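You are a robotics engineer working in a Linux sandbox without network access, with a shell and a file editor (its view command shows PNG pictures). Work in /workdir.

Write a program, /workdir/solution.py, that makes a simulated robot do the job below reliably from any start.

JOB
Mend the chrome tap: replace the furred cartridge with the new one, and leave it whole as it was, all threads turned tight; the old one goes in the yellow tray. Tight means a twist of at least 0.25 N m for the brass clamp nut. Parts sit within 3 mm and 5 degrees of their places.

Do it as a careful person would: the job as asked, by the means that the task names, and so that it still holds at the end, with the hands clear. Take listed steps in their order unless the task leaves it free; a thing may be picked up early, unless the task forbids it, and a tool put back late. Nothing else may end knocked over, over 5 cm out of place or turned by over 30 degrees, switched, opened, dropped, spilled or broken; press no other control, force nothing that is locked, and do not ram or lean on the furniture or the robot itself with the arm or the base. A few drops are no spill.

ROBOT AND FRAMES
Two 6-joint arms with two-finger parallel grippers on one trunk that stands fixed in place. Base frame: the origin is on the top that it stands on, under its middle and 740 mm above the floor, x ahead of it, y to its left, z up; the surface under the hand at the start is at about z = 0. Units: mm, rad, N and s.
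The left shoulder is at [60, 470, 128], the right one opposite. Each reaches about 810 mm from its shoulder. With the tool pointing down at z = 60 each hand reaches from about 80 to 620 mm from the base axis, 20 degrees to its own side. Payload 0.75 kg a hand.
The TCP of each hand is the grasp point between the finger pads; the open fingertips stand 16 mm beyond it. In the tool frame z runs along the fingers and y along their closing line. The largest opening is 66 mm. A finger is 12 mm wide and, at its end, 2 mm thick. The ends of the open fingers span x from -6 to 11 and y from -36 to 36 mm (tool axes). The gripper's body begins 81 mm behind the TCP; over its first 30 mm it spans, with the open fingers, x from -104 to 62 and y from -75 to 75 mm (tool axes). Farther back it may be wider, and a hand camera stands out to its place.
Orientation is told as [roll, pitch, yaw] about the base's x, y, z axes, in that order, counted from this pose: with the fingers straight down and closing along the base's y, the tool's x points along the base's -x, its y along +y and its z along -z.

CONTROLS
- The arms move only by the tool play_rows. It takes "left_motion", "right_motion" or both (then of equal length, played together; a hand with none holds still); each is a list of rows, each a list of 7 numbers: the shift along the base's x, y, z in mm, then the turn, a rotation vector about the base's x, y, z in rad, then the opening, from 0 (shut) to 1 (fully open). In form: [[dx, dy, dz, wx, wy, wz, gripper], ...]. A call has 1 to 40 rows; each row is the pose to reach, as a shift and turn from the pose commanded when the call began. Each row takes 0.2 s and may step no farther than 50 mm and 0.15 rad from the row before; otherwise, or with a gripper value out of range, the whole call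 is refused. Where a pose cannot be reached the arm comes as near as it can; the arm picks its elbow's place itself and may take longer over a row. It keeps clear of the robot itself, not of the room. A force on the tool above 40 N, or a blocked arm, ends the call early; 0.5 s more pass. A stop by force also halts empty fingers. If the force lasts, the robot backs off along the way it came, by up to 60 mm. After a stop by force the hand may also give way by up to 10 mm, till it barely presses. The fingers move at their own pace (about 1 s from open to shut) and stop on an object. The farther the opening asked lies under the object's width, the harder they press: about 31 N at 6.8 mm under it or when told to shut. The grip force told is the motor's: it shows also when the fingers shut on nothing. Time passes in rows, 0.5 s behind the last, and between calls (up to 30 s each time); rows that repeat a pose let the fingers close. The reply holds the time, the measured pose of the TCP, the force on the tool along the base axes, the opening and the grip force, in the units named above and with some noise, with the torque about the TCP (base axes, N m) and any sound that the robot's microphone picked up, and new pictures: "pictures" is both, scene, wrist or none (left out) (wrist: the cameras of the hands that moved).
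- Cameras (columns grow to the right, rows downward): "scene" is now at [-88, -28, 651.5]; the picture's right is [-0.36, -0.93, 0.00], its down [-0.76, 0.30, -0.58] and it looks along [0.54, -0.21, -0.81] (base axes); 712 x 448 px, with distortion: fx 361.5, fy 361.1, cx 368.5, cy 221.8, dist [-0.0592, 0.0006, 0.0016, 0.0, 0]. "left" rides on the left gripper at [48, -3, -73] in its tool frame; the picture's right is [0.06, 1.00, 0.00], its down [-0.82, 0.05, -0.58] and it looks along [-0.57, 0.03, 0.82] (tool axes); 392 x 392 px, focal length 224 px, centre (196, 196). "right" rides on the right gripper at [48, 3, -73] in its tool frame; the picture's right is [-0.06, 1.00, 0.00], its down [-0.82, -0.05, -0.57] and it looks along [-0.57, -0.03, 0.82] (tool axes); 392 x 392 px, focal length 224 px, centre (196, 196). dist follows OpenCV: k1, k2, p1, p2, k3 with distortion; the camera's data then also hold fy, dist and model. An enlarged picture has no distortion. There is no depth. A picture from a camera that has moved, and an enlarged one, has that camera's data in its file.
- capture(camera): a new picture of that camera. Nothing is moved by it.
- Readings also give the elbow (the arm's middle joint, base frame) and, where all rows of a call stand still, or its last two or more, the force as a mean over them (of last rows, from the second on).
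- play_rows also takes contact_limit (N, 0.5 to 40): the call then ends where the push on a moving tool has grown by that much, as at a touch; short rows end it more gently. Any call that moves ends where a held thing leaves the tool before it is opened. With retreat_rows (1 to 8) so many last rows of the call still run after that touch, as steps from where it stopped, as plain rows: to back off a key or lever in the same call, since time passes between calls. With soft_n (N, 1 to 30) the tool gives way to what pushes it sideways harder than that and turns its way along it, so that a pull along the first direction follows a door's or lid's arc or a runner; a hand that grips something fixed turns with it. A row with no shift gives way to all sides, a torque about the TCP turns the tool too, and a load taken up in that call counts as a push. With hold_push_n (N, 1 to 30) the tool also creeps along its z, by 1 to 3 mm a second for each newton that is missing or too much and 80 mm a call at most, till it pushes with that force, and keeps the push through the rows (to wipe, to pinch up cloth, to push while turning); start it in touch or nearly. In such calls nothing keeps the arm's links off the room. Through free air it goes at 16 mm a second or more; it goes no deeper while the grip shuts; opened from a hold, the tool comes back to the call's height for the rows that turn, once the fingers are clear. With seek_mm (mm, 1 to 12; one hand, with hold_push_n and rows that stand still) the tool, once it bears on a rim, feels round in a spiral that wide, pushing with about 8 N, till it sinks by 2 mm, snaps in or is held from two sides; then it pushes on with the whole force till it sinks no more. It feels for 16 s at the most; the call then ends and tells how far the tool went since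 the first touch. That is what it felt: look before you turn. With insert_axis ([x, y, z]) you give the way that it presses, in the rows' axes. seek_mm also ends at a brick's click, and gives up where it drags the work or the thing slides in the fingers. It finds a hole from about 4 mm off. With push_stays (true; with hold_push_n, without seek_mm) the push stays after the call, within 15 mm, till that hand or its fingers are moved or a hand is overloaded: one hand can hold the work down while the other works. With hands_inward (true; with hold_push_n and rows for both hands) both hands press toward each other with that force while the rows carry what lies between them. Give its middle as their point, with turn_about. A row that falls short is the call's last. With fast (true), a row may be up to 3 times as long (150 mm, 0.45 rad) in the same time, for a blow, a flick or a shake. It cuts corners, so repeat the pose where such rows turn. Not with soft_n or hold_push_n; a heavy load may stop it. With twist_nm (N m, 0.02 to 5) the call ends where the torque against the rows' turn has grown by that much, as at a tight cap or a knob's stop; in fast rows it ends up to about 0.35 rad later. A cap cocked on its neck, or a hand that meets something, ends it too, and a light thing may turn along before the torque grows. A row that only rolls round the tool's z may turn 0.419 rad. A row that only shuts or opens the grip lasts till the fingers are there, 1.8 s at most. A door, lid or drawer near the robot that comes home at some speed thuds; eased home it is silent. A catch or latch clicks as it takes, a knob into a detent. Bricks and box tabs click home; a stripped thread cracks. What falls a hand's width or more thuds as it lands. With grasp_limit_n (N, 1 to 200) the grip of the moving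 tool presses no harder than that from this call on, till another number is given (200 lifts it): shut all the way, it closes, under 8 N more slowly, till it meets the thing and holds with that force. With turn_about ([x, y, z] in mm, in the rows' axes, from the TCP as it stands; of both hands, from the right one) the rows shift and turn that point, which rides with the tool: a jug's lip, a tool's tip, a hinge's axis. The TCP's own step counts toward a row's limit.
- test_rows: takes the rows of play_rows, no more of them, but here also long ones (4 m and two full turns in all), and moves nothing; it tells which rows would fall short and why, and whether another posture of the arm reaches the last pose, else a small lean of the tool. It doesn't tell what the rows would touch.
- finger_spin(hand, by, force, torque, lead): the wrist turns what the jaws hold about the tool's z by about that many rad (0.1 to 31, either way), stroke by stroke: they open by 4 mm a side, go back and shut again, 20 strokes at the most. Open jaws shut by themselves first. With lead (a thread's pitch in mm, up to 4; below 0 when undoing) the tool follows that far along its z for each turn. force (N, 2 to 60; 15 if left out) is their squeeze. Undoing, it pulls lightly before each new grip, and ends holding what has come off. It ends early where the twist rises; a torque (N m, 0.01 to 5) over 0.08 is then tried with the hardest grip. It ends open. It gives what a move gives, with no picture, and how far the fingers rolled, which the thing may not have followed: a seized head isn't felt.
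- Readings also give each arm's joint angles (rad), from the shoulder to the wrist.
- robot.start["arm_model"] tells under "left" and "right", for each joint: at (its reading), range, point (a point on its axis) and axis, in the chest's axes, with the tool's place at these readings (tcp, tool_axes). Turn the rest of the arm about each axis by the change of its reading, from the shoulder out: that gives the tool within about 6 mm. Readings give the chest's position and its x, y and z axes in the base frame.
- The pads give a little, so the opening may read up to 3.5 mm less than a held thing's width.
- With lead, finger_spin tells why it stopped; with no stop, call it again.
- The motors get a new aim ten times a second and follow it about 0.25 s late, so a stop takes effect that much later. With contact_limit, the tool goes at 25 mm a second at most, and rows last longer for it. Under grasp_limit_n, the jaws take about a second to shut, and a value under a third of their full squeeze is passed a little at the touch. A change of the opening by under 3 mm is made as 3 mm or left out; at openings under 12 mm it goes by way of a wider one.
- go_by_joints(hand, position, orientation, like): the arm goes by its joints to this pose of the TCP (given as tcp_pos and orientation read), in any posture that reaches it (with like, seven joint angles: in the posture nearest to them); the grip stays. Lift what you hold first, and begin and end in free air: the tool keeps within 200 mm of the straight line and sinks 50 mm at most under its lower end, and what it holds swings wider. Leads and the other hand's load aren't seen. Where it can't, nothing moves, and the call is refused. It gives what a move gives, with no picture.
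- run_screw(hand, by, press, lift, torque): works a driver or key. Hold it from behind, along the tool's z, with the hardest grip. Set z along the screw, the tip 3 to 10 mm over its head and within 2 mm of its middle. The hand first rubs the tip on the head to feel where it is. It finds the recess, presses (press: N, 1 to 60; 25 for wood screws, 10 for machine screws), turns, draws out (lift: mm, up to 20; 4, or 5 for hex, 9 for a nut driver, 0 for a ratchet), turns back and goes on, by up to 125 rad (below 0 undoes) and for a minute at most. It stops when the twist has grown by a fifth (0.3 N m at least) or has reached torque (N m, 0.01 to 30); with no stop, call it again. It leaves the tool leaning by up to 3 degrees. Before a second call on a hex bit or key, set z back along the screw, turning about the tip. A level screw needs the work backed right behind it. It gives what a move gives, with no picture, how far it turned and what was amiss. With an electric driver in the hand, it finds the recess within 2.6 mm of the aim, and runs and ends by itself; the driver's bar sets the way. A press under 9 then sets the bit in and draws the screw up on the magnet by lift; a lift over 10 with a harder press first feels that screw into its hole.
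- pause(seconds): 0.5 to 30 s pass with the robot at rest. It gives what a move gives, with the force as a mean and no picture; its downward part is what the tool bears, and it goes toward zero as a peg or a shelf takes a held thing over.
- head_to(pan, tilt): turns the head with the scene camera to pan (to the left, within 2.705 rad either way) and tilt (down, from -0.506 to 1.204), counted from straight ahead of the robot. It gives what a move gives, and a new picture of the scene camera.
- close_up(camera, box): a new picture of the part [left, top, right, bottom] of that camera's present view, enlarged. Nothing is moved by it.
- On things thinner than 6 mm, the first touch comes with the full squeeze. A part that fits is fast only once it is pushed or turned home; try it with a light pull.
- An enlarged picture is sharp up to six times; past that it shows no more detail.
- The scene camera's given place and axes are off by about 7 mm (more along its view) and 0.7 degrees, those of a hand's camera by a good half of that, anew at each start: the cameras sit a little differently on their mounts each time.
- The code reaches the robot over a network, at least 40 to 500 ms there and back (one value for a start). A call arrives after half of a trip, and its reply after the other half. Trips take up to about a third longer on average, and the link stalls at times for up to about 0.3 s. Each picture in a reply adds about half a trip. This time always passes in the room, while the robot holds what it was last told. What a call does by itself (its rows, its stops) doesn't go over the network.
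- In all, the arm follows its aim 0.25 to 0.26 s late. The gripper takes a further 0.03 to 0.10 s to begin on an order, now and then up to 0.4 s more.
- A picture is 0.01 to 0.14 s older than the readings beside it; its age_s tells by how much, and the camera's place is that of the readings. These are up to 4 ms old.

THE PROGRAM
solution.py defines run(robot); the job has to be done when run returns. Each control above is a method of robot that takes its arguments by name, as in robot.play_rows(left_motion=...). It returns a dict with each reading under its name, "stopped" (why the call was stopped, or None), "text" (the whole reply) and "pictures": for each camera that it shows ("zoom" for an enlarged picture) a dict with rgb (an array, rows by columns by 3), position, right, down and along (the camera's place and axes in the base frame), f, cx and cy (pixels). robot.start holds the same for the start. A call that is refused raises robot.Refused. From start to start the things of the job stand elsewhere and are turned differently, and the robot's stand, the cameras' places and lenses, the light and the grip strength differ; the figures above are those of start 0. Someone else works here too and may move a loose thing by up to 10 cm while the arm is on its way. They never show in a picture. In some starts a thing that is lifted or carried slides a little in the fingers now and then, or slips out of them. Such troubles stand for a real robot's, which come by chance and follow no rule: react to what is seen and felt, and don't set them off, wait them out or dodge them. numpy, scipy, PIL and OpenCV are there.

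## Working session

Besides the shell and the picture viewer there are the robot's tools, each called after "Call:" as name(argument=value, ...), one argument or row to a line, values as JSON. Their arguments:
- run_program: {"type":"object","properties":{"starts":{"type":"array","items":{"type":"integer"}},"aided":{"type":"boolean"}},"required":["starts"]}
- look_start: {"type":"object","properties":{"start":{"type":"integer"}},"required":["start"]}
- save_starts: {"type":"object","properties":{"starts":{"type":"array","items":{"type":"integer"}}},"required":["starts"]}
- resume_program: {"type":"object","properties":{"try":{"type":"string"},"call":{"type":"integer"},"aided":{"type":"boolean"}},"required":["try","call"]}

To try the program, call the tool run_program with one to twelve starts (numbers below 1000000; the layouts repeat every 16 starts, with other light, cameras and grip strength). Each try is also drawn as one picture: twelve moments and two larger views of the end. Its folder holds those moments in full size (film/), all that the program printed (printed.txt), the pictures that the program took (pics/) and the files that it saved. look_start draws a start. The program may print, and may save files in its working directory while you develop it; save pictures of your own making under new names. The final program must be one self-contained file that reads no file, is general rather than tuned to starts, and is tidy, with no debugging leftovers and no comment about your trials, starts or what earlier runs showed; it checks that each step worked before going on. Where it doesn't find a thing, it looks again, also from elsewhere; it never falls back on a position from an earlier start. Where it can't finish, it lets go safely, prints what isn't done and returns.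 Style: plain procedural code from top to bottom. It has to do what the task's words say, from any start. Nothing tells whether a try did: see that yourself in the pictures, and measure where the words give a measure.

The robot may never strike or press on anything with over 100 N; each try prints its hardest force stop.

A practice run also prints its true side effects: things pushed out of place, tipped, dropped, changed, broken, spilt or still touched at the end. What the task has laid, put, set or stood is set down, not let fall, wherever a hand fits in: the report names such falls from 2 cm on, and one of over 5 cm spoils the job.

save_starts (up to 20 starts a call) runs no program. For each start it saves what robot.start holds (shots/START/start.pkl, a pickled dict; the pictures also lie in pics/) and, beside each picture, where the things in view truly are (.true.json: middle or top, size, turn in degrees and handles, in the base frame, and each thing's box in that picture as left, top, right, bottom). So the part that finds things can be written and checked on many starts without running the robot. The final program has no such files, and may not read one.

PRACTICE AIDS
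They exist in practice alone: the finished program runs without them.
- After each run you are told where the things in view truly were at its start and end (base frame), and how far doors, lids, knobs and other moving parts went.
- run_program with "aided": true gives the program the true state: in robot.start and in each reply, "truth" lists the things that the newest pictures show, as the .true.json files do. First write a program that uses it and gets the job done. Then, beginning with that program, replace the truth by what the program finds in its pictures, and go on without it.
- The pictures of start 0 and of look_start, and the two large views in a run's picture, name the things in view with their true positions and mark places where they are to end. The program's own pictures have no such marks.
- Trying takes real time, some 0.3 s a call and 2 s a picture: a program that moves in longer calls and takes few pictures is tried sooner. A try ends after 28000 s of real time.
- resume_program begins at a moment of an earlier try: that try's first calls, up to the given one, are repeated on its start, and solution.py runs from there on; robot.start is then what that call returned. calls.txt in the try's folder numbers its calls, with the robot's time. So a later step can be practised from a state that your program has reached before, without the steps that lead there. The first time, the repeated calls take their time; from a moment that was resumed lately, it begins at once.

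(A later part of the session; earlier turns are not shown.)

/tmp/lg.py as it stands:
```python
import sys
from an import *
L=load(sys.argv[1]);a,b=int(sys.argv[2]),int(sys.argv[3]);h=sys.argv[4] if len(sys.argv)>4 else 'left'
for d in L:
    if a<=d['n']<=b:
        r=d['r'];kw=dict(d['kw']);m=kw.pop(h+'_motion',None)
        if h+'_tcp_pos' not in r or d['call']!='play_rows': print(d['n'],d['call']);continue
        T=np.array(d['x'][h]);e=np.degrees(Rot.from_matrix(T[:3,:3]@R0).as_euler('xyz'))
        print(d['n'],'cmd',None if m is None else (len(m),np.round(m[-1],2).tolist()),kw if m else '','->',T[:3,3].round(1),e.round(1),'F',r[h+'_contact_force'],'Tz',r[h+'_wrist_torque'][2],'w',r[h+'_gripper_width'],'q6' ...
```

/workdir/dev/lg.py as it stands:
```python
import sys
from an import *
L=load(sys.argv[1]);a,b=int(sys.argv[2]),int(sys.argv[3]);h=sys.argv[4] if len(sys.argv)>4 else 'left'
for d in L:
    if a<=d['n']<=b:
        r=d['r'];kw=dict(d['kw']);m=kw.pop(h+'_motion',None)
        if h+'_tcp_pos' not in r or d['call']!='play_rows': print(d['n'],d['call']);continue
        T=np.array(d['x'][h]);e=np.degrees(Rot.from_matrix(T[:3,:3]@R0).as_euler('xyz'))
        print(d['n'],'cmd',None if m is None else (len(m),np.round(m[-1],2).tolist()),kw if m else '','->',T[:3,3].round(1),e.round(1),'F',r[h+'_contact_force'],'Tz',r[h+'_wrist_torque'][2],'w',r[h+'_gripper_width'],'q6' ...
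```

Call:
run_program(
  starts=[182,183,184,185,186,187,188,189],
  aided=true,
)

```text
start 182: the program ran to its end; ended at 525 s after 291 calls; force stops 0; side effects: none; picture: runs/063_start182/film.png
truly, at the start (base frame, mm): new cartridge middle [453.0, -109.0, 49.0], turned -140.0 degrees; chrome shroud middle [390.0, 40.0, 120.0], turned -90.0 degrees; chrome tap lever middle [357.0, 40.0, 152.0], turned -90.0 degrees; yellow tray top [250.0, -175.0, 13.0], turned -90.0 degrees; yellow tray middle [250.0, -175.0, 24.0], turned -90.0 degrees; mixer tap body middle [344.0, 40.0, 62.0], turned -90.0 degrees; plumbing job board middle [350.0, 40.0, 14.0], turned -90.0 degrees; tap leaflet middle [620.0, 40.0, 133.0], turned -90.0 degrees
truly, at the end (base frame, mm): new cartridge middle [453.0, -109.0, 49.0], turned -140.0 degrees; red thrust ring middle [390.0, 41.0, 125.0], turned -54.0 degrees; brass clamp nut middle [320.0, 172.0, 30.0], turned -146.0 degrees; chrome shroud middle [356.0, 229.0, 28.0], turned 65.0 degrees; chrome tap lever middle [238.0, 198.0, 22.0], turned -44.0 degrees; furred cartridge middle [390.0, 41.0, 118.0], turned -89.0 degrees; yellow tray top [250.0, -175.0, 13.0], turned -90.0 degrees; yellow tray middle [250.0, -175.0, 24.0], turned -90.0 degrees; mixer tap body middle [343.0, 41.0, 62.0], turned -90.0 degrees; plumbing job board middle [350.0, 40.0, 14.0], turned -90.0 degrees; tap leaflet middle [620.0, 40.0, 133.0], turned -90.0 degrees
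Setback: deliberate drop of the lever.
Setback: deliberate drop of the shroud.
Setback: deliberate drop of the nut.
Stopped: the hand does not get at the fallen nut. Not done: take the nut off; take the ring off; lay the old cartridge in the tray; put the new cartridge in; put the ring back; put the nut back; put the shroud back; put the lever back.

start 183: the program ran to its end; ended at 1832 s after 1015 calls; force stops 8, the hardest at 62 N; side effects: tp nut was dropped, not set down; tp lever was dropped, not set down; picture: runs/063_start183/film.png
truly, at the start (base frame, mm): new cartridge middle [358.0, -104.0, 49.0], turned -118.0 degrees; chrome shroud middle [390.0, 40.0, 120.0], turned -90.0 degrees; chrome tap lever middle [357.0, 40.0, 152.0], turned -90.0 degrees; yellow tray top [250.0, -175.0, 13.0], turned -90.0 degrees; mixer tap body middle [344.0, 40.0, 62.0], turned -90.0 degrees; yellow tray middle [250.0, -175.0, 24.0], turned -90.0 degrees; plumbing job board middle [350.0, 40.0, 14.0], turned -90.0 degrees; tap leaflet middle [620.0, 40.0, 133.0], turned -90.0 degrees
truly, at the end (base frame, mm): new cartridge middle [389.0, 41.0, 118.0], turned -91.0 degrees; chrome shroud middle [389.0, 41.0, 120.0], turned -90.0 degrees; chrome tap lever middle [356.0, 41.0, 152.0], turned -90.0 degrees; furred cartridge middle [260.0, -181.0, 26.0], turned 17.0 degrees; yellow tray top [250.0, -176.0, 13.0], turned -90.0 degrees; yellow tray middle [250.0, -176.0, 24.0], turned -90.0 degrees; mixer tap body middle [342.0, 41.0, 62.0], turned -90.0 degrees; plumbing job board middle [350.0, 40.0, 14.0], turned -90.0 degrees; tap leaflet middle [620.0, 40.0, 133.0], turned -90.0 degrees
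Setback: deliberate drop of the lever.
Setback: the lever slipped out of the fingers.
Setback: deliberate drop of the nut.
Setback: the nut slipped out of the fingers.
Setback: deliberate drop of the lever.
The tap has its new cartridge and is whole again; the old one is in the tray.

start 184: the program ran to its end; ended at 1281 s after 741 calls; force stops 0; side effects: none; picture: runs/063_start184/film.png
truly, at the start (base frame, mm): new cartridge middle [364.0, -189.0, 49.0], turned -81.0 degrees; chrome shroud middle [390.0, 40.0, 120.0], turned -90.0 degrees; chrome tap lever middle [357.0, 40.0, 152.0], turned -90.0 degrees; yellow tray top [250.0, -175.0, 13.0], turned -90.0 degrees; yellow tray middle [250.0, -175.0, 24.0], turned -90.0 degrees; mixer tap body middle [344.0, 40.0, 62.0], turned -90.0 degrees; plumbing job board middle [350.0, 40.0, 14.0], turned -90.0 degrees; green work shorts middle [111.0, 795.0, 33.0], its own corners (two of the hem, then the upper outer ends) [[59.0, 803.0, 1.0], [64.0, 686.0, 1.0], [172.0, 672.0, 3.0], [199.0, 821.0, 3.0]], the middle of its top edge [128.0, 716.0, 1.0], 18% lying open; tap leaflet middle [625.0, 46.0, 133.0], turned -90.0 degrees
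truly, at the end (base frame, mm): new cartridge middle [389.0, 41.0, 118.0], turned -91.0 degrees; red thrust ring middle [389.0, 41.0, 125.0], turned -50.0 degrees; brass clamp nut middle [363.0, 230.0, 23.0], turned 89.0 degrees; chrome shroud middle [391.0, 280.0, 28.0], turned -93.0 degrees; chrome tap lever middle [275.0, 247.0, 22.0], turned 135.0 degrees; furred cartridge middle [254.0, -183.0, 25.0], turned 19.0 degrees; yellow tray top [250.0, -175.0, 13.0], turned -90.0 degrees; yellow tray middle [250.0, -175.0, 24.0], turned -90.0 degrees; mixer tap body middle [343.0, 41.0, 62.0], turned -90.0 degrees; plumbing job board middle [350.0, 40.0, 14.0], turned -90.0 degrees; tap leaflet middle [625.0, 46.0, 133.0], turned -90.0 degrees
Setback: deliberate drop of the lever.
Setback: deliberate drop of the nut.
Setback: the nut slipped out of the fingers.
Stopped: the nut does not come to stand upright. Not done: put the nut back; put the shroud back; put the lever back.

start 185: the program ran to its end; ended at 221 s after 136 calls; force stops 2, the hardest at 44 N; side effects: none; picture: runs/063_start185/film.png
truly, at the start (base frame, mm): new cartridge middle [377.0, -180.0, 49.0], turned -136.0 degrees; chrome shroud middle [390.0, 40.0, 120.0], turned -90.0 degrees; chrome tap lever middle [357.0, 40.0, 152.0], turned -90.0 degrees; yellow tray top [250.0, -175.0, 13.0], turned -90.0 degrees; yellow tray middle [250.0, -175.0, 24.0], turned -90.0 degrees; mixer tap body middle [344.0, 40.0, 62.0], turned -90.0 degrees; green work shorts middle [111.0, 795.0, 33.0], its own corners (two of the hem, then the upper outer ends) [[59.0, 803.0, 1.0], [64.0, 686.0, 1.0], [172.0, 672.0, 3.0], [199.0, 821.0, 3.0]], the middle of its top edge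 [128.0, 716.0, 1.0], 18% lying open; plumbing job board middle [350.0, 40.0, 14.0], turned -90.0 degrees; tap leaflet middle [620.0, 40.0, 133.0], turned -90.0 degrees
truly, at the end (base frame, mm): new cartridge middle [377.0, -180.0, 49.0], turned -136.0 degrees; chrome shroud middle [390.0, 41.0, 120.0], turned -90.0 degrees; chrome tap lever middle [254.0, 259.0, 27.0], turned 91.0 degrees; furred cartridge middle [390.0, 41.0, 118.0], turned -90.0 degrees; yellow tray top [250.0, -175.0, 13.0], turned -90.0 degrees; yellow tray middle [250.0, -175.0, 24.0], turned -90.0 degrees; mixer tap body middle [344.0, 41.0, 62.0], turned -90.0 degrees; plumbing job board middle [350.0, 40.0, 14.0], turned -90.0 degrees; tap leaflet middle [620.0, 40.0, 133.0], turned -90.0 degrees
Setback: deliberate drop of the lever.
Stopped: the left hand does not get to [-136.  192.   35.]. Not done: take the lever off; take the shroud off; take the nut off; take the ring off; lay the old cartridge in the tray; put the new cartridge in; put the ring back; put the nut back; put the shroud back; put the lever back.

start 186: the program ran to its end; ended at 1172 s after 758 calls; force stops 0; side effects: tp nut was dropped, not set down; tp lever was dropped, not set down; picture: runs/063_start186/film.png
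truly, at the start (base frame, mm): new cartridge middle [364.0, -102.0, 49.0], turned 15.0 degrees; chrome shroud middle [390.0, 40.0, 120.0], turned -90.0 degrees; chrome tap lever middle [357.0, 40.0, 152.0], turned -90.0 degrees; yellow tray top [250.0, -175.0, 13.0], turned -90.0 degrees; yellow tray middle [250.0, -175.0, 24.0], turned -90.0 degrees; mixer tap body middle [344.0, 40.0, 62.0], turned -90.0 degrees; plumbing job board middle [350.0, 40.0, 14.0], turned -90.0 degrees; tap leaflet middle [620.0, 40.0, 133.0], turned -90.0 degrees
truly, at the end (base frame, mm): new cartridge middle [389.0, 41.0, 118.0], turned 88.0 degrees; chrome shroud middle [389.0, 41.0, 120.0], turned -94.0 degrees; chrome tap lever middle [356.0, 42.0, 152.0], turned -91.0 degrees; furred cartridge middle [254.0, -183.0, 26.0], turned 19.0 degrees; yellow tray top [250.0, -175.0, 13.0], turned -90.0 degrees; yellow tray middle [250.0, -175.0, 24.0], turned -90.0 degrees; mixer tap body middle [343.0, 41.0, 62.0], turned -90.0 degrees; plumbing job board middle [350.0, 40.0, 14.0], turned -90.0 degrees; tap leaflet middle [620.0, 40.0, 133.0], turned -90.0 degrees
Setback: deliberate drop of the lever.
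Setback: deliberate drop of the nut.
Setback: deliberate drop of the lever.
Setback: the lever slipped out of the fingers.
The tap has its new cartridge and is whole again; the old one is in the tray.

start 187: the program ran to its end; ended at 1059 s after 640 calls; force stops 0; side effects: none; picture: runs/063_start187/film.png
truly, at the start (base frame, mm): new cartridge middle [486.0, -128.0, 49.0], turned -165.0 degrees; chrome shroud middle [390.0, 40.0, 120.0], turned -90.0 degrees; chrome tap lever middle [357.0, 40.0, 152.0], turned -90.0 degrees; yellow tray top [250.0, -175.0, 13.0], turned -90.0 degrees; yellow tray middle [250.0, -175.0, 24.0], turned -90.0 degrees; mixer tap body middle [344.0, 40.0, 62.0], turned -90.0 degrees; plumbing job board middle [350.0, 40.0, 14.0], turned -90.0 degrees; tap leaflet middle [620.0, 40.0, 133.0], turned -90.0 degrees
truly, at the end (base frame, mm): new cartridge middle [390.0, 40.0, 118.0], turned -90.0 degrees; red thrust ring middle [390.0, 41.0, 125.0], turned -111.0 degrees; brass clamp nut middle [357.0, 232.0, 29.0], turned 91.0 degrees; chrome shroud middle [389.0, 275.0, 28.0], turned -89.0 degrees; chrome tap lever middle [274.0, 194.0, 22.0], turned 30.0 degrees; furred cartridge middle [254.0, -183.0, 26.0], turned 18.0 degrees; yellow tray top [250.0, -175.0, 13.0], turned -90.0 degrees; yellow tray middle [250.0, -175.0, 24.0], turned -90.0 degrees; mixer tap body middle [345.0, 40.0, 62.0], turned -89.0 degrees; plumbing job board middle [350.0, 40.0, 14.0], turned -90.0 degrees; tap leaflet middle [620.0, 40.0, 133.0], turned -90.0 degrees
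Setback: deliberate drop of the lever.
Setback: deliberate drop of the nut.
Stopped: the nut does not come to stand upright. Not done: put the nut back; put the shroud back; put the lever back.

start 188: the program ran to its end; ended at 1230 s after 743 calls; force stops 2, the hardest at 46 N; side effects: tp nut was dropped, not set down; tp lever was dropped, not set down; picture: runs/063_start188/film.png
truly, at the start (base frame, mm): new cartridge middle [358.0, -132.0, 49.0], turned -4.0 degrees; chrome shroud middle [290.0, 40.0, 120.0], turned -90.0 degrees; chrome tap lever middle [257.0, 40.0, 152.0], turned -90.0 degrees; yellow tray top [150.0, -175.0, 13.0], turned -90.0 degrees; mixer tap body middle [244.0, 40.0, 62.0], turned -90.0 degrees; plumbing job board middle [250.0, 40.0, 14.0], turned -90.0 degrees; yellow tray middle [150.0, -175.0, 24.0], turned -90.0 degrees; tap leaflet middle [524.0, 37.0, 133.0], turned -90.0 degrees
truly, at the end (base frame, mm): new cartridge middle [289.0, 41.0, 118.0], turned 92.0 degrees; chrome shroud middle [289.0, 41.0, 120.0], turned -93.0 degrees; chrome tap lever middle [256.0, 41.0, 152.0], turned -90.0 degrees; furred cartridge middle [147.0, -183.0, 26.0], turned 21.0 degrees; yellow tray top [150.0, -175.0, 13.0], turned -90.0 degrees; yellow tray middle [150.0, -175.0, 24.0], turned -90.0 degrees; mixer tap body middle [243.0, 41.0, 62.0], turned -90.0 degrees; plumbing job board middle [250.0, 40.0, 14.0], turned -90.0 degrees
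Setback: deliberate drop of the lever.
Setback: deliberate drop of the nut.
Setback: deliberate drop of the lever.
The tap has its new cartridge and is whole again; the old one is in the tray.

start 189: the program ran to its end; ended at 814 s after 486 calls; force stops 0; side effects: none; picture: runs/063_start189/film.png
truly, at the start (base frame, mm): new cartridge middle [477.0, -98.0, 49.0], turned -63.0 degrees; chrome shroud middle [390.0, 40.0, 120.0], turned -90.0 degrees; chrome tap lever middle [357.0, 40.0, 152.0], turned -90.0 degrees; yellow tray top [250.0, -175.0, 13.0], turned -90.0 degrees; yellow tray middle [250.0, -175.0, 24.0], turned -90.0 degrees; mixer tap body middle [344.0, 40.0, 62.0], turned -90.0 degrees; green work shorts middle [111.0, 795.0, 33.0], its own corners (two of the hem, then the upper outer ends) [[59.0, 803.0, 1.0], [64.0, 686.0, 1.0], [172.0, 672.0, 3.0], [199.0, 821.0, 3.0]], the middle of its top edge [128.0, 716.0, 1.0], 18% lying open; plumbing job board middle [350.0, 40.0, 14.0], turned -90.0 degrees; tap leaflet middle [621.0, 49.0, 133.0], turned -90.0 degrees
truly, at the end (base frame, mm): new cartridge middle [390.0, 41.0, 118.0], turned -90.0 degrees; red thrust ring middle [391.0, 41.0, 125.0], turned -79.0 degrees; brass clamp nut middle [333.0, 205.0, 49.0], turned -112.0 degrees; chrome shroud middle [256.0, 178.0, 28.0], turned 167.0 degrees; chrome tap lever middle [324.0, 226.0, 22.0], turned -150.0 degrees; furred cartridge middle [255.0, -183.0, 26.0], turned 21.0 degrees; yellow tray top [250.0, -175.0, 13.0], turned -90.0 degrees; yellow tray middle [250.0, -175.0, 24.0], turned -90.0 degrees; mixer tap body middle [343.0, 41.0, 62.0], turned -90.0 degrees; plumbing job board middle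 [350.0, 40.0, 14.0], turned -90.0 degrees; tap leaflet middle [621.0, 49.0, 133.0], turned -90.0 degrees
Setback: deliberate drop of the lever.
Setback: deliberate drop of the shroud.
Setback: deliberate drop of the nut.
Stopped: the nut was not found after its fall. Not done: put the nut back; put the shroud back; put the lever back.
```

```bash
cd /workdir; cat > dev/fl.sh <<'E'
#!/bin/bash
# fl.sh RUNDIR : the log of the recoveries
awk '/DROP|== recover/{p=1} /== (strip|refit|remove_old|fit_new|put_on)/{p=0} p||/!!/' /workdir/runs/$1/dev.txt | grep -v "heard: *$" | sed 's/fit  (8, 8, 8)/fit/; s/  */ /g' | cut -c1-${2:-170}
E
chmod +x dev/fl.sh; for s in 182 185 189; do echo "#### $s"; dev/fl.sh 063_start$s; done
```

```text
#### 182
69 !! heard: pop
79 !! heard: thud
79 DROP lever 1.74
79 !! SLIPPED deliberate drop of the lever
82 == recover lever
84 spots lever [[-54.0, 164.0], [106.0, 380.0], [32.0, 70.0], [124.0, 182.0]]
93 fallen [-54. 164.] -> [-46.1 163.9 8.6] lean 180 x [ 1. 0.3 -0. ] z [-0. -0. -1.] seen 0.88 | T [311, 196, 22] y104 t180
93 == move_fallen lever
93 plan pick yaw -75 tilt 42 d 20 -> [-148. 185.] tilt -43 lean 95
98 fit [-44.7 159.9 7.7] lean [ 0.4 -1.1] yaw -162 seen 0.86 | T [390, 41, 120] y-90 t0 [311, 196, 22] y104 t180
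107 push 4 p [-120.2 185. 34.2] o [-0. 43.3 0.2] F [2.0, -0.6, 2.5] Tz 0.0 w 47.1 q6 0.47
120 fallen [-148. 185.] -> [-146.8 182.4 33.5] lean 90 x [ 0.1 1. -0. ] z [-1. 0.1 -0. ] seen 0.75 | T [254, 189, 27] y-92 t90
120 == move_fallen lever
120 plan pick yaw -5 tilt 24 d 20 -> [-142. 185.] tilt -43 lean 31
125 fit [-147.2 182.4 33.3] lean [-57.3 1.5] yaw -13 seen 0.77 | T [390, 41, 120] y-90 t0 [254, 189, 27] y-92 t90
136 push 4 p [-124. 187.1 28.6] o [-0.2 43.4 -0.1] F [2.3, -0.4, 5.8] Tz -0.11 w 46.2 q6 0.46
149 fallen [-142. 185.] -> [-127.2 181.8 34. ] lean 3 x [ 0.7 0.7 -0. ] z [ 0. -0. 1.] seen 0.86 | T [238, 198, 22] y-44 t0
164 !! heard: pop
174 !! heard: thud
174 DROP shroud 1.77
174 !! SLIPPED deliberate drop of the shroud
177 == recover shroud
179 spots shroud [[-144.0, 176.0], [-176.0, 282.0], [112.0, 176.0], [20.0, 62.0]]
188 fallen [-176. 282.] -> [-180.7 262.8 34.9] lean 85 x [-0. -0.1 -1. ] z [-0.4 -0.9 0.1] seen 0.73 | T [218, 320, 34] y-24 t90
188 == move_fallen shroud
188 plan pick yaw -116 tilt -35 d 19 -> [-30. 190.] tilt 50 lean 0
193 fit [-176.7 267.1 27.1] lean [-20.9 -53. ] yaw -112 seen 0.76 | T [218, 320, 34] y-24 t90 [238, 198, 22] y-44 t0
203 push 4 p [-31.4 189.6 32.3] o [ 0.2 -50. -0. ] F [-0.5, -0.7, 5.3] Tz 0.04 w 48.0 q6 2.33
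216 fallen [-30. 190.] -> [-32.4 189.4 46. ] lean 3 x [ 1. 0. -0.] z [ 0. -0. 1.] seen 0.92 | T [356, 229, 28] y65 t0
274 DROP nut 1.99
274 !! SLIPPED deliberate drop of the nut
277 == recover nut
279 spots nut [[-78.0, 130.0], [38.0, 6.0], [30.0, -194.0], [-56.0, -194.0]]
288 fallen [-78. 130.] -> [-76.3 142.7 29.6] lean 91 x [ 0. -0. -1.] z [-0.6 0.8 -0. ] seen 0.93 | T [320, 172, 30] y-146 t90
288 == move_fallen nut
288 !! TROUBLE the hand does not get at the fallen nut
288 == clear_hand left
290 == clear_hand right
#### 185
69 !! heard: pop
76 !! heard: thud
76 DROP lever 1.8
76 !! SLIPPED deliberate drop of the lever
79 == recover lever
81 spots lever [[-32.0, 172.0], [-60.0, -66.0], [-60.0, 66.0], [32.0, 70.0]]
90 fallen [-32. 172.] -> [-26.9 172. 9.4] lean 179 x [ 0.7 -0.7 -0. ] z [-0. 0. -1.] seen 0.92 | T [340, 236, 22] y43 t180
90 == move_fallen lever
90 plan pick yaw 42 tilt -39 d 20 -> [-122. 185.] tilt 50 lean 92
95 fit [-26.5 172.3 10.5] lean [ 0. -0.3] yaw 132 seen 0.92 | T [390, 41, 120] y-90 t0 [340, 236, 22] y43 t180
107 push 4 p [-145.1 186.5 41.6] o [ 0.8 -50.4 -0.5] F [-3.8, 2.3, 11.9] Tz 0.07 w 47.3 q6 2.40
120 fallen [-122. 185.] -> [-121.4 190.2 30.9] lean 88 x [ 0.1 -1. -0.1] z [1. 0.1 0. ] seen 0.78 | T [254, 260, 27] y91 t90
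120 == move_fallen lever
120 plan pick yaw 4 tilt -32 d 20 -> [-132. 185.] tilt 50 lean 12
125 fit [-122.8 189. 32.6] lean [57.3 0.8] yaw -180 seen 0.66 | T [390, 41, 120] y-90 t0 [254, 260, 27] y91 t90
126 !! stopped in row 25 (left hand): the force on the tool passed its limit at 44 N (the readings are from after the
127 !! stopped in row 6 (left hand): the force on the tool passed its limit at 44 N (the readings are from after the 
127 !! TROUBLE the left hand does not get to [-136. 192. 35.]
127 == clear_hand left
135 == clear_hand right
#### 189
68 !! heard: pop
74 DROP lever 0.71
74 !! SLIPPED deliberate drop of the lever
75 == recover lever
77 spots lever [[-56.0, 154.0], [-58.0, 66.0], [126.0, 186.0], [30.0, 66.0]]
86 fallen [-56. 154.] -> [-48.6 157.8 34.8] lean 4 x [ 0.5 -0.9 -0. ] z [0.1 0. 1. ] seen 0.85 | T [324, 226, 22] y-150 t0
100 !! heard: pop
115 !! heard: thud
115 DROP shroud 1.78
115 !! SLIPPED deliberate drop of the shroud
118 == recover shroud
120 spots shroud [[-64.0, 152.0], [52.0, 118.0], [116.0, 182.0], [-66.0, 62.0]]
129 fallen [ 52. 118.] -> [ 58.6 135.8 33.6] lean 101 x [ 0. -0.2 -1. ] z [-0.1 1. -0.2] seen 0.91 | T [450, 157, 37] y-37 t105
129 == move_fallen shroud
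129 plan pick yaw -83 tilt 47 d 7 -> [-144. 140.] tilt -43 lean 11
135 fit [ 58. 134.9 32.3] lean [-6.3 55. ] yaw 96 seen 0.89 | T [390, 41, 119] y-90 t0 [450, 157, 37] y-37 t105 [324, 226, 22] y-150 t0
147 push 4 p [-132.6 139.1 47.4] o [-0.5 43.6 -0.1] F [1.4, 0.1, 7.3] Tz -0.18 w 47.5 q6 0.61
160 fallen [-144. 140.] -> [-134. 139. 47.] lean 1 x [ 1. 0. -0.] z [ 0. -0. 1.] seen 0.93 | T [256, 178, 28] y167 t0
335 !! stopped in row 3 (right hand): it sank and bears again, or is held from two sides; the commanded pose is now t
428 DROP nut 2.19
428 !! SLIPPED deliberate drop of the nut
431 == recover nut
433 spots nut [[-48.0, 170.0], [42.0, 4.0], [-60.0, -192.0], [28.0, -192.0]]
442 fallen [42. 4.] -> [34.9 19. 21.7] lean 90 x [ 0. 0. -1.] z [-0.8 -0.6 -0. ] seen 0.59 | T 
451 fallen [-35. 58.] -> [-13.2 86.6 28.9] lean 79 x [-0. 0.2 -1. ] z [-0.1 1. 0.2] seen 0.60 | T [333, 205, 49] y-112 t0
460 fallen [35. 58.] -> [58.8 67.5 40.1] lean 74 x [ 0.3 0. -1. ] z [ 0.9 -0.2 0.3] seen 0.66 | T [333, 205, 49] y-112 t0
469 fallen [-35. -58.] -> [-48.1 -8.5 32.8] lean 82 x [-0. 0.1 -1. ] z [-0.3 1. 0.1] seen 0.61 | T 
473 spots nut [[-56.0, 158.0], [-42.0, -178.0]]
477 spots nut [[-46.0, 160.0], [50.0, -70.0], [36.0, -180.0], [-148.0, -152.0]]
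483 fingers [ 4.303 -2.032 4.164 -0.051 0.028 -0. ] 0.63
483 fingers [ 0.696 -0.867 -2.075 0.003 0.254 -0. ] 0.69
483 fingers [-5.873 1.462 1.303 -0.026 -0.082 0. ] 0.57
483 fingers [-3.633 -0.847 -1.291 -0.022 0.081 0. ] 0.58
483 fingers [-9.757 -2.404 -0.311 -0.119 0.035 0. ] 0.57
483 fingers [-6.839 4.903 1.174 -0.136 0.008 0. ] 0.61
483 fingers [ 4.47 3.882 0.982 0.056 -0.059 -0. ] 0.59
483 fallen [-148. -152.] -> [-180.3 -193.5 24.7] lean 101 x [ 0.2 0. -1. ] z [-1. 0.1 -0.2] seen 0.59 | T [333, 205, 49] y-112 t0
483 !! TROUBLE the nut was not found after its fall
483 == clear_hand left
485 == clear_hand right
```

```bash
cd /workdir; dev/fl.sh 063_start184 150 | sed -n '/DROP nut/,$p' | grep -v heard; echo; dev/fl.sh 063_start187 150 | sed -n '/DROP nut/,$p'| grep -v heard | head -24;  cd dev; python3 lg.py 063_start185 123 128 | cut -c1-250
```

```text
445 DROP nut 1.41
445 !! SLIPPED deliberate drop of the nut
446 == recover nut
448 spots nut [[40.0, 6.0], [-54.0, 144.0], [28.0, -196.0], [-60.0, -196.0]]
457 fallen [40. 6.] -> [38.1 33.1 34.6] lean 7 x [ 1. -0. 0.1] z [-0.1 -0. 1. ] seen 0.55 | T [362, 194, 23] y109 t180
466 fallen [-54. 144.] -> [-26.8 153.9 8. ] lean 179 x [ 0.9 -0.4 -0. ] z [-0. 0. -1.] seen 0.97 | T [362, 194, 23] y109 t180
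466 == move_fallen nut
466 plan pick yaw -11 tilt 41 d 21 -> [-30. 190.] tilt 42 lean 180
472 fit [-27.5 153.8 7.7] lean [-2.9 0.7] yaw 154 seen 0.88 | T [362, 194, 23] y109 t180 [389, 276, 28] y-90 t0 [276, 247, 22] y136 t0
482 push 4 p [-30.3 190.8 52.1] o [ 0.7 -42.4 -0.6] F [-1.4, 2.3, 8.5] Tz -0.03 w 40.0 q6 1.93
495 fallen [-30. 190.] -> [-26.4 191.2 7.6] lean 179 x [-1. 0. 0.] z [-0. -0. -1.] seen 0.95 | T [362, 231, 23] y127 t180
495 == move_fallen nut
495 plan pick yaw 15 tilt 41 d 21 -> [-30. 190.] tilt 42 lean 180
500 fit [-19.2 201.6 16.7] lean [0.6 3.2] yaw -0 seen 0.28 | T [302, 192, 23] y128 t180 [391, 280, 28] y-92 t0 [276, 247, 22] y136 t0
511 fallen [-19. 202.] -> [ 5.4 239.6 22.3] lean 167 x [-1. -0. 0.2] z [-0.2 -0.1 -1. ] seen 0.46 | T [302, 192, 23] y128 t180
513 spots nut [[40.0, 6.0], [-60.0, -196.0], [28.0, -196.0], [-116.0, 142.0]]
522 fallen [40. 6.] -> [40.6 47.7 27.6] lean 82 x [-0.1 0.1 -1. ] z [-0.7 0.7 0.1] seen 0.59 | T 
531 fallen [-35. 58.] -> [-47. 72.7 28.5] lean 78 x [ 0.2 0.1 -1. ] z [0.9 0.3 0.2] seen 0.63 | T [302, 192, 23] y128 t180
540 fallen [35. 58.] -> [38.6 64.9 29. ] lean 94 x [ 0.1 0. -1. ] z [-1. -0. -0.1] seen 0.60 | T [302, 192, 23] y128 t180
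549 fallen [-35. -58.] -> [-54.2 -7.4 46.9] lean 103 x [ 0. -0.2 -1. ] z [-0.1 1. -0.2] seen 0.60 | T 
558 fallen [-116. 142.] -> [-87. 151.9 8.2] lean 179 x [ 0.9 -0.4 -0. ] z [-0. 0. -1.] seen 0.92 | T [302, 192, 23] y128 t180
558 == move_fallen nut
558 plan pick yaw -41 tilt 41 d 21 -> [-30. 190.] tilt 42 lean 180
563 fit [-85.3 149.6 8. ] lean [ 0.2 -0.9] yaw 154 seen 0.77 | T [302, 192, 23] y128 t180 [391, 280, 28] y-92 t0 [276, 247, 22] y136 t0
568 !! stopped in row 4 (left hand): the held thing left the tool; the commanded pose is now the measured one
568 !! SLIPPED the nut slipped out of the fingers
577 spots nut [[40.0, 6.0], [-60.0, -196.0], [28.0, -196.0], [-122.0, 148.0]]
586 fallen [40. 6.] -> [46.6 50.6 28.2] lean 97 x [ 0.1 -0.1 -1. ] z [-0.6 0.8 -0.1] seen 0.60 | T 
595 fallen [-35. 58.] -> [-47. 73. 28.8] lean 78 x [ 0.2 0.1 -1. ] z [0.9 0.3 0.2] seen 0.61 | T [295, 201, 23] y126 t180
604 fallen [35. 58.] -> [34.3 69.1 30. ] lean 117 x [ 0.5 0.1 -0.9] z [-0.9 -0. -0.5] seen 0.65 | T [295, 201, 23] y126 t180
613 fallen [-35. -58.] -> [-52.5 -36. 49. ] lean 86 x [-0. -0.1 -1. ] z [-0. -1. 0.1] seen 0.61 | T 
622 fallen [-122. 148.] -> [-95. 160.9 8.3] lean 178 x [ 0.9 0.4 -0. ] z [-0. 0. -1.] seen 0.88 | T [295, 201, 23] y126 t180
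622 == move_fallen nut
622 plan pick yaw -35 tilt 32 d 21 -> [-30. 190.] tilt 34 lean 180
627 fit [-93.1 159.4 6.5] lean [-1.7 0.6] yaw -155 seen 0.77 | T [295, 201, 23] y126 t180 [391, 280, 28] y-92 t0 [275, 247, 22] y135 t0
639 push 4 p [-29.5 193.1 34.8] o [ 0.5 -33.9 0. ] F [-2.4, 1.3, 7.6] Tz 0.09 w 40.3 q6 1.66
652 fallen [-30. 190.] -> [-29.3 194.2 7.6] lean 179 x [-1. -0. 0.] z [-0. 0. -1.] seen 0.97 | T [359, 234, 23] y161 t180
652 == move_fallen nut
652 plan pick yaw 30 tilt 42 d 21 -> [-30. 190.] tilt 42 lean 180
657 fit [-30.4 194.1 9.2] lean [-0.1 -0.3] yaw -0 seen 0.95 | T [359, 234, 23] y161 t180 [391, 280, 28] y-93 t0 [275, 247, 22] y135 t0
667 push 4 p [-31.7 189.5 41.4] o [ 0.8 -42.3 -1.2] F [-0.4, -0.5, 5.9] Tz 0.06 w 39.8 q6 1.98
680 fallen [-30. 190.] -> [-28.4 189.4 7.7] lean 179 x [-1. 0. 0.] z [-0. -0. -1.] seen 0.96 | T [360, 230, 23] y134 t180
680 == move_fallen nut
680 plan pick yaw 15 tilt 41 d 21 -> [-30. 190.] tilt 42 lean 180
685 fit [-29.5 190. 7.7] lean [-2.3 -0.5] yaw 0 seen 0.87 | T [360, 230, 23] y134 t180 [391, 280, 28] y-93 t0 [275, 247, 22] y135 t0
694 push 4 p [-31.1 190.4 34.7] o [ 0.6 -42.1 -0.4] F [-1.1, -0.8, 8.0] Tz 0.2 w 40.9 q6 2.02
707 fallen [-30. 190.] -> [-29.9 190.2 7.6] lean 179 x [-1. -0. 0.] z [-0. 0. -1.] seen 0.95 | T [359, 230, 23] y119 t180
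707 == move_fallen nut
707 plan pick yaw 30 tilt 41 d 21 -> [-30. 190.] tilt 42 lean 180
712 fit [-31.6 190.4 9.2] lean [-0.3 0.1] yaw -0 seen 0.95 | T [359, 230, 23] y119 t180 [391, 280, 28] y-93 t0 [275, 247, 22] y135 t0
725 push 4 p [-29.6 190. 37.2] o [ 0.3 -42.5 -0.5] F [-2.2, 3.5, 10.0] Tz -0.2 w 41.1 q6 2.02
738 fallen [-30. 190.] -> [-25.3 189.7 7.6] lean 179 x [-1. -0. 0.] z [-0. 0. -1.] seen 0.94 | T [363, 230, 23] y89 t180
738 !! TROUBLE the nut does not come to stand upright
738 == clear_hand left
740 == clear_hand right

424 DROP nut 0.98
424 !! SLIPPED deliberate drop of the nut
425 == recover nut
427 spots nut [[-50.0, 130.0], [44.0, 6.0], [32.0, -198.0], [-60.0, -198.0]]
436 fallen [-50. 130.] -> [-21.7 136.7 8. ] lean 179 x [-1. -0. 0.] z [-0. 0. -1.] seen 0.94 | T [367, 176, 23] y158 t180
436 == move_fallen nut
436 plan pick yaw 45 tilt -34 d 21 -> [-17. 190.] tilt 50 lean 96
442 fit [-22.7 137.2 9.7] lean [-0.5 0.6] yaw 0 seen 0.90 | T [367, 176, 23] y158 t180 [389, 275, 28] y-89 t0 [274, 194, 22] y30 t0
451 push 4 p [-41.4 189.2 38.4] o [ 0. -50.1 -0.3] F [-2.2, 0.6, 7.9] Tz 0.14 w 40.7 q6 2.35
464 fallen [-17. 190.] -> [-18.5 186.2 30.8] lean 87 x [ 0. -0. -1.] z [ 1. -0. 0.] seen 0.91 | T [356, 225, 30] y90 t90
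464 == move_fallen nut
464 plan pick yaw -1 tilt 27 d 21 -> [-16. 190.] tilt 24 lean 90
469 fit [-16.6 185.5 28.9] lean [57.2 -1.6] yaw -2 seen 0.90 | T [356, 225, 30] y90 t90 [389, 275, 28] y-89 t0 [274, 194, 22] y30 t0
481 push 4 p [-35.8 191. 36.9] o [ 0.3 -24.3 0.3] F [-3.5, 0.6, 14.2] Tz 0.21 w 39.8 q6 1.32
494 fallen [-16. 190.] -> [-18.9 191. 31.2] lean 87 x [ 0.1 0. -1. ] z [1. 0. 0.1] seen 0.94 | T [355, 230, 30] y91 t90
494 == move_fallen nut
494 plan pick yaw 0 tilt 27 d 21 -> [-16. 190.] tilt 24 lean 90
499 fit [-17.1 190.7 29.8] lean [57.3 0.5] yaw 1 seen 0.88 | T [355, 230, 30] y91 t90 [389, 275, 28] y-89 t0 [274, 194, 22] y30 t0
508 push 4 p [-36.3 190.1 36.4] o [ 0.1 -24. -0.2] F [-1.9, 0.9, 9.3] Tz 0.21 w 39.8 q6 1.30
521 fallen [-16. 190.] -> [-19.6 190.9 31.3] lean 87 x [ 0.1 0. -1. ] z [1. 0. 0.1] seen 0.94 | T [354, 230, 30] y91 t90
521 == move_fallen nut
521 plan pick yaw 0 tilt 27 d 21 -> [-16. 190.] tilt 24 lean 90
526 fit [-17.8 190.6 29.9] lean [57.3 -0.1] yaw -0 seen 0.87 | T [354, 230, 30] y91 t90 [389, 275, 28] y-89 t0 [274, 194, 22] y30 t0
536 push 4 p [-37.4 191.6 35.8] o [ 0.2 -24. 0.3] F [-1.3, 0.5, 7.7] Tz 0.17 w 39.8 q6 1.31
123 cmd (6, [-0.59, -0.19, -41.02, -0.0, -0.01, -0.0, 1.0]) {} -> [-117.9  179.1   64. ] [22.  24.  12.9] F [1.4, -1.5, 3.2] Tz -0.02 w 66.0 q6 0.911 
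124 pause
125 close_up
126 cmd (33, [-15.21, 23.52, -19.11, -1.3, 0.04, -0.04, 1.0]) {} -> [-120.3  200.1   65.9] [-35.3  25.9  -9.1] F [-0.5, 1.3, 1.8] Tz -0.09 w 65.6 q6 -0.019 stopped in row 25 (left hand): the force on the tool passed 
127 cmd (11, [-18.44, -8.07, -31.13, -0.39, -0.02, -0.09, 1.0]) {} -> [-119.1  204.1   67.8] [-42.7  25.8  -9.7] F [0.1, 0.8, 0.8] Tz 0.01 w 65.3 q6 -0.152 stopped in row 6 (left hand): the force on the tool passed i
128 cmd (1, [0.0, 0.0, 0.0, 0.0, 0.0, 0.0, 1.0]) {} -> [-119.2  204.1   67.9] [-42.6  25.8  -9.7] F [0.3, 0.0, 1.3] Tz 0.02 w 65.6 q6 -0.152 
```

```bash
cd /workdir; dev/fl.sh 063_start183 130 | grep -v "heard\|spots\| fit " | head -70; echo; dev/fl.sh 063_start188 130 | grep -v "heard\|spots\| fit "
```

```text
75 DROP lever 1.4
75 !! SLIPPED deliberate drop of the lever
76 == recover lever
87 fallen [-30. 184.] -> [-21.1 181.9 9.4] lean 179 x [ 1. -0.2 -0. ] z [-0. -0. -1.] seen 0.91 | T [336, 227, 22] y80 t180
87 == move_fallen lever
87 plan pick yaw -100 tilt 43 d 20 -> [-148. 185.] tilt -43 lean 95
105 push 4 p [-122.2 185.7 35. ] o [ 0. 43.3 0. ] F [1.3, -0.6, 2.6] Tz -0.16 w 46.0 q6 0.47
118 fallen [-148. 185.] -> [-147.5 180.7 33.6] lean 90 x [ 0.2 1. -0. ] z [-1. 0.2 0. ] seen 0.77 | T [252, 185, 27] y-97 t90
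118 == move_fallen lever
118 plan pick yaw -9 tilt 23 d 20 -> [-142. 185.] tilt -43 lean 31
129 !! stopped in row 3 (left hand): the held thing left the tool; the commanded pose is now the measured one
129 !! SLIPPED the lever slipped out of the fingers
146 fallen [-168. 190.] -> [-158.2 189.1 8.9] lean 179 x [-0. 1. -0.] z [ 0. -0. -1.] seen 0.91 | T [231, 195, 22] y-179 t180
146 == move_fallen lever
146 plan pick yaw 1 tilt -37 d 20 -> [-122. 185.] tilt 50 lean 92
162 fallen [-159. 184.] -> [-133.4 157.4 17.1] lean 82 x [ 0.6 -0. -0.8] z [0.2 1. 0.1] seen 0.56 | T [235, 115, 22] y-180 t180
173 fallen [-162. 110.] -> [-154.5 108.4 8.6] lean 177 x [-0. 1. -0.] z [ 0. -0. -1.] seen 0.94 | T [235, 115, 22] y-180 t180
173 == move_fallen lever
173 plan pick yaw 0 tilt -36 d 20 -> [-122. 185.] tilt 50 lean 92
187 push 4 p [-145.1 185.7 42. ] o [ 0.9 -50. -0.7] F [-5.9, 3.4, 13.3] Tz 0.01 w 47.2 q6 2.42
200 fallen [-122. 185.] -> [-120.2 180.2 30.8] lean 89 x [-0. 1. 0.2] z [1. 0. 0.] seen 0.83 | T [257, 186, 27] y91 t90
200 == move_fallen lever
200 plan pick yaw 2 tilt -39 d 13 -> [-134. 185.] tilt 50 lean 4
208 !! stopped in row 1 (left hand): the force on the tool passed its limit at 52 N (the readings are from after the 
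210 !! stopped in row 1 (left hand): the force on the tool passed its limit at 40 N (the readings are from after the 
225 fallen [-125. 178.] -> [-120.4 180. 31.1] lean 89 x [-0. 1. 0.2] z [1. 0. 0.] seen 0.83 | T [256, 186, 27] y91 t90
225 == move_fallen lever
225 plan pick yaw 2 tilt -39 d 13 -> [-134. 185.] tilt 50 lean 4
235 !! stopped in row 1 (left hand): the force on the tool passed its limit at 45 N (the readings are from after the 
243 push 4 p [-138.7 184.9 30.3] o [ 0.7 -49.8 -0.6] F [-1.0, -1.8, 3.6] Tz 0.21 w 46.8 q6 2.46
256 fallen [-134. 185.] -> [-137.3 183.3 34.3] lean 3 x [-0.6 0.8 -0. ] z [0. 0. 1.] seen 0.82 | T [273, 197, 22] y41 t0
343 DROP nut 1.97
343 !! SLIPPED deliberate drop of the nut
346 == recover nut
357 fallen [38. 8.] -> [25.8 42.6 23.6] lean 87 x [ 0. -0. -1.] z [ 1. -0.3 0. ] seen 0.60 | T [347, 216, 23] y128 t180
366 fallen [-74. 166.] -> [-41. 176.6 8.7] lean 179 x [-1. 0. 0.] z [-0. -0. -1.] seen 0.91 | T [347, 216, 23] y128 t180
366 == move_fallen nut
366 plan pick yaw 60 tilt -31 d 21 -> [-17. 190.] tilt 50 lean 100
380 push 4 p [-40.7 189.4 37.9] o [ -0. -50.4 -0.5] F [-3.9, 2.8, 12.9] Tz -0.01 w 40.8 q6 2.36
393 fallen [-17. 190.] -> [-19.5 192.3 31.3] lean 87 x [ 0.1 -0. -1. ] z [ 1. -0. 0.1] seen 0.93 | T [354, 232, 30] y89 t90
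393 == move_fallen nut
393 plan pick yaw -2 tilt 31 d 21 -> [-16. 190.] tilt 28 lean 90
409 push 4 p [-36.9 190.4 36.2] o [ 0.2 -28. 0.1] F [-3.5, 2.7, 6.8] Tz 0.06 w 40.0 q6 1.45
422 fallen [-16. 190.] -> [-14.4 190. 31. ] lean 86 x [ 0.1 -0. -1. ] z [ 1. -0. 0.1] seen 0.86 | T [359, 230, 30] y90 t90
422 == move_fallen nut
422 plan pick yaw -0 tilt 36 d 21 -> [-16. 190.] tilt 32 lean 90
437 push 4 p [-36.3 191.1 38. ] o [ 0.3 -32.6 0.3] F [-2.4, 0.3, 11.2] Tz 0.28 w 40.0 q6 1.64
450 fallen [-16. 190.] -> [-18.8 192. 31.1] lean 86 x [ 0.1 0. -1. ] z [1. 0. 0.1] seen 0.92 | T [354, 232, 30] y91 t90
450 == move_fallen nut
450 plan pick yaw 1 tilt 32 d 21 -> [-16. 190.] tilt 28 lean 90
463 !! stopped in row 4 (left hand): the held thing left the tool; the commanded pose is now the measured one
463 !! SLIPPED the nut slipped out of the fingers
477 fallen [-72. 188.] -> [-45.1 188.6 31.6] lean 85 x [ 0.1 0. -1. ] z [1. 0. 0.1] seen 0.93 | T [328, 228, 30] y93 t90
477 == move_fallen nut
477 plan pick yaw 4 tilt -34 d 7 -> [-29. 190.] tilt 50 lean 4
495 push 4 p [-31.9 190. 38.2] o [ -0.2 -50.1 0.1] F [-2.5, 0.9, 10.1] Tz 0.04 w 41.2 q6 2.34
508 fallen [-29. 190.] -> [-26.1 190. 36. ] lean 0 x [ 1. -0. 0.] z [-0. -0. 1.] seen 0.98 | T [361, 230, 23] y95 t0
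767 !! stopped in row 32 (left hand): the torque grew by the amount asked; the commanded pose is now the measured one
868 DROP lever 1.25
868 !! SLIPPED deliberate drop of the lever
869 == recover lever
880 fallen [-30. 168.] -> [-20.2 166.7 9.6] lean 179 x [ 0.8 -0.6 -0. ] z [-0. 0. -1.] seen 0.95 | T [342, 227, 22] y51 t180
880 == move_fallen lever
880 plan pick yaw 51 tilt -38 d 20 -> [-122. 185.] tilt 50 lean 92
894 push 4 p [-145.9 184.3 40.4] o [ 0.6 -50.1 -0.9] F [-0.9, -0.1, 5.6] Tz 0.22 w 47.2 q6 2.43
907 fallen [-122. 185.] -> [-121.1 188.9 30.6] lean 88 x [ 0. -1. -0.1] z [1. 0. 0.] seen 0.80 | T [254, 260, 27] y90 t90
907 == move_fallen lever
907 plan pick yaw 3 tilt -32 d 20 -> [-132. 185.] tilt 50 lean 12
914 !! stopped in row 4 (left hand): the force on the tool passed its limit at 60 N (the readings are from after the 
915 !! stopped in row 2 (left hand): the force on the tool passed its limit at 58 N (the readings are from after the 

75 DROP lever 2.14
75 !! SLIPPED deliberate drop of the lever
78 == recover lever
89 fallen [-54. 126.] -> [-54.5 127.2 38.5] lean 11 x [ 1. -0. 0.1] z [-0.1 0.2 1. ] seen 0.86 | T [203, 165, 22] y-91 t12
89 == move_fallen lever
89 plan pick yaw -136 tilt -11 d 7 -> [-135. 185.] tilt -2 lean 0
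104 push 4 p [-130.3 187.2 36.8] o [0.1 2.4 0.1] F [-0.8, -0.2, 4.0] Tz -0.06 w 45.8 q6 1.17
117 fallen [-135. 185.] -> [-136.2 187.6 34.1] lean 2 x [-0.7 0.7 -0. ] z [-0. 0. 1.] seen 0.83 | T [175, 203, 22] y45 t0
214 DROP nut 2.3
214 !! SLIPPED deliberate drop of the nut
217 == recover nut
228 fallen [-52. 132.] -> [-47.1 134.1 36. ] lean 1 x [ 0.6 -0.8 -0. ] z [-0. -0. 1.] seen 0.95 | T [241, 175, 23] y-108 t0
502 !! stopped in row 36 (left hand): the torque grew by the amount asked; the commanded pose is now the measured one
616 DROP lever 1.48
616 !! SLIPPED deliberate drop of the lever
617 == recover lever
628 fallen [-22. 168.] -> [-20.3 168.7 9.6] lean 179 x [ 0.8 -0.5 -0. ] z [-0. -0. -1.] seen 0.94 | T [241, 227, 22] y57 t180
628 == move_fallen lever
628 plan pick yaw 57 tilt -39 d 20 -> [-122. 185.] tilt 50 lean 92
642 push 4 p [-145.8 184.5 41.4] o [ 0.6 -50.4 -0.6] F [-1.1, 0.1, 2.8] Tz 0.25 w 47.4 q6 2.52
655 fallen [-122. 185.] -> [-122.7 188.3 31. ] lean 89 x [-0. -1. 0.1] z [1. 0. 0.] seen 0.80 | T [152, 260, 27] y91 t90
655 == move_fallen lever
655 plan pick yaw 0 tilt -11 d 20 -> [-128. 185.] tilt 50 lean 32
663 !! stopped in row 1 (left hand): the force on the tool passed its limit at 45 N (the readings are from after the 
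666 !! stopped in row 1 (left hand): the force on the tool passed its limit at 46 N (the readings are from after the 
673 push 4 p [-141.4 185.6 36.6] o [ 0.2 -50.5 -0.2] F [-2.2, 2.3, 10.2] Tz 0.01 w 46.1 q6 2.55
686 fallen [-128. 185.] -> [-143.1 193.9 34.9] lean 7 x [-0.8 -0.6 -0. ] z [ 0.1 -0.1 1. ] seen 0.85 | T [172, 253, 22] y127 t0
686 == find left lever
690 tint 0.84
690 yaw -179
694 tint 0.82
698 grip lever p [-148.3 193.9 30.1] o [ -0.1 -10.1 -178.4] F [1.1, -1.7, 6.8] Tz -0.04 w 47.0 q6 -2.10
701 held [ 4. 0.1 -4.7] yaw -145.2
```

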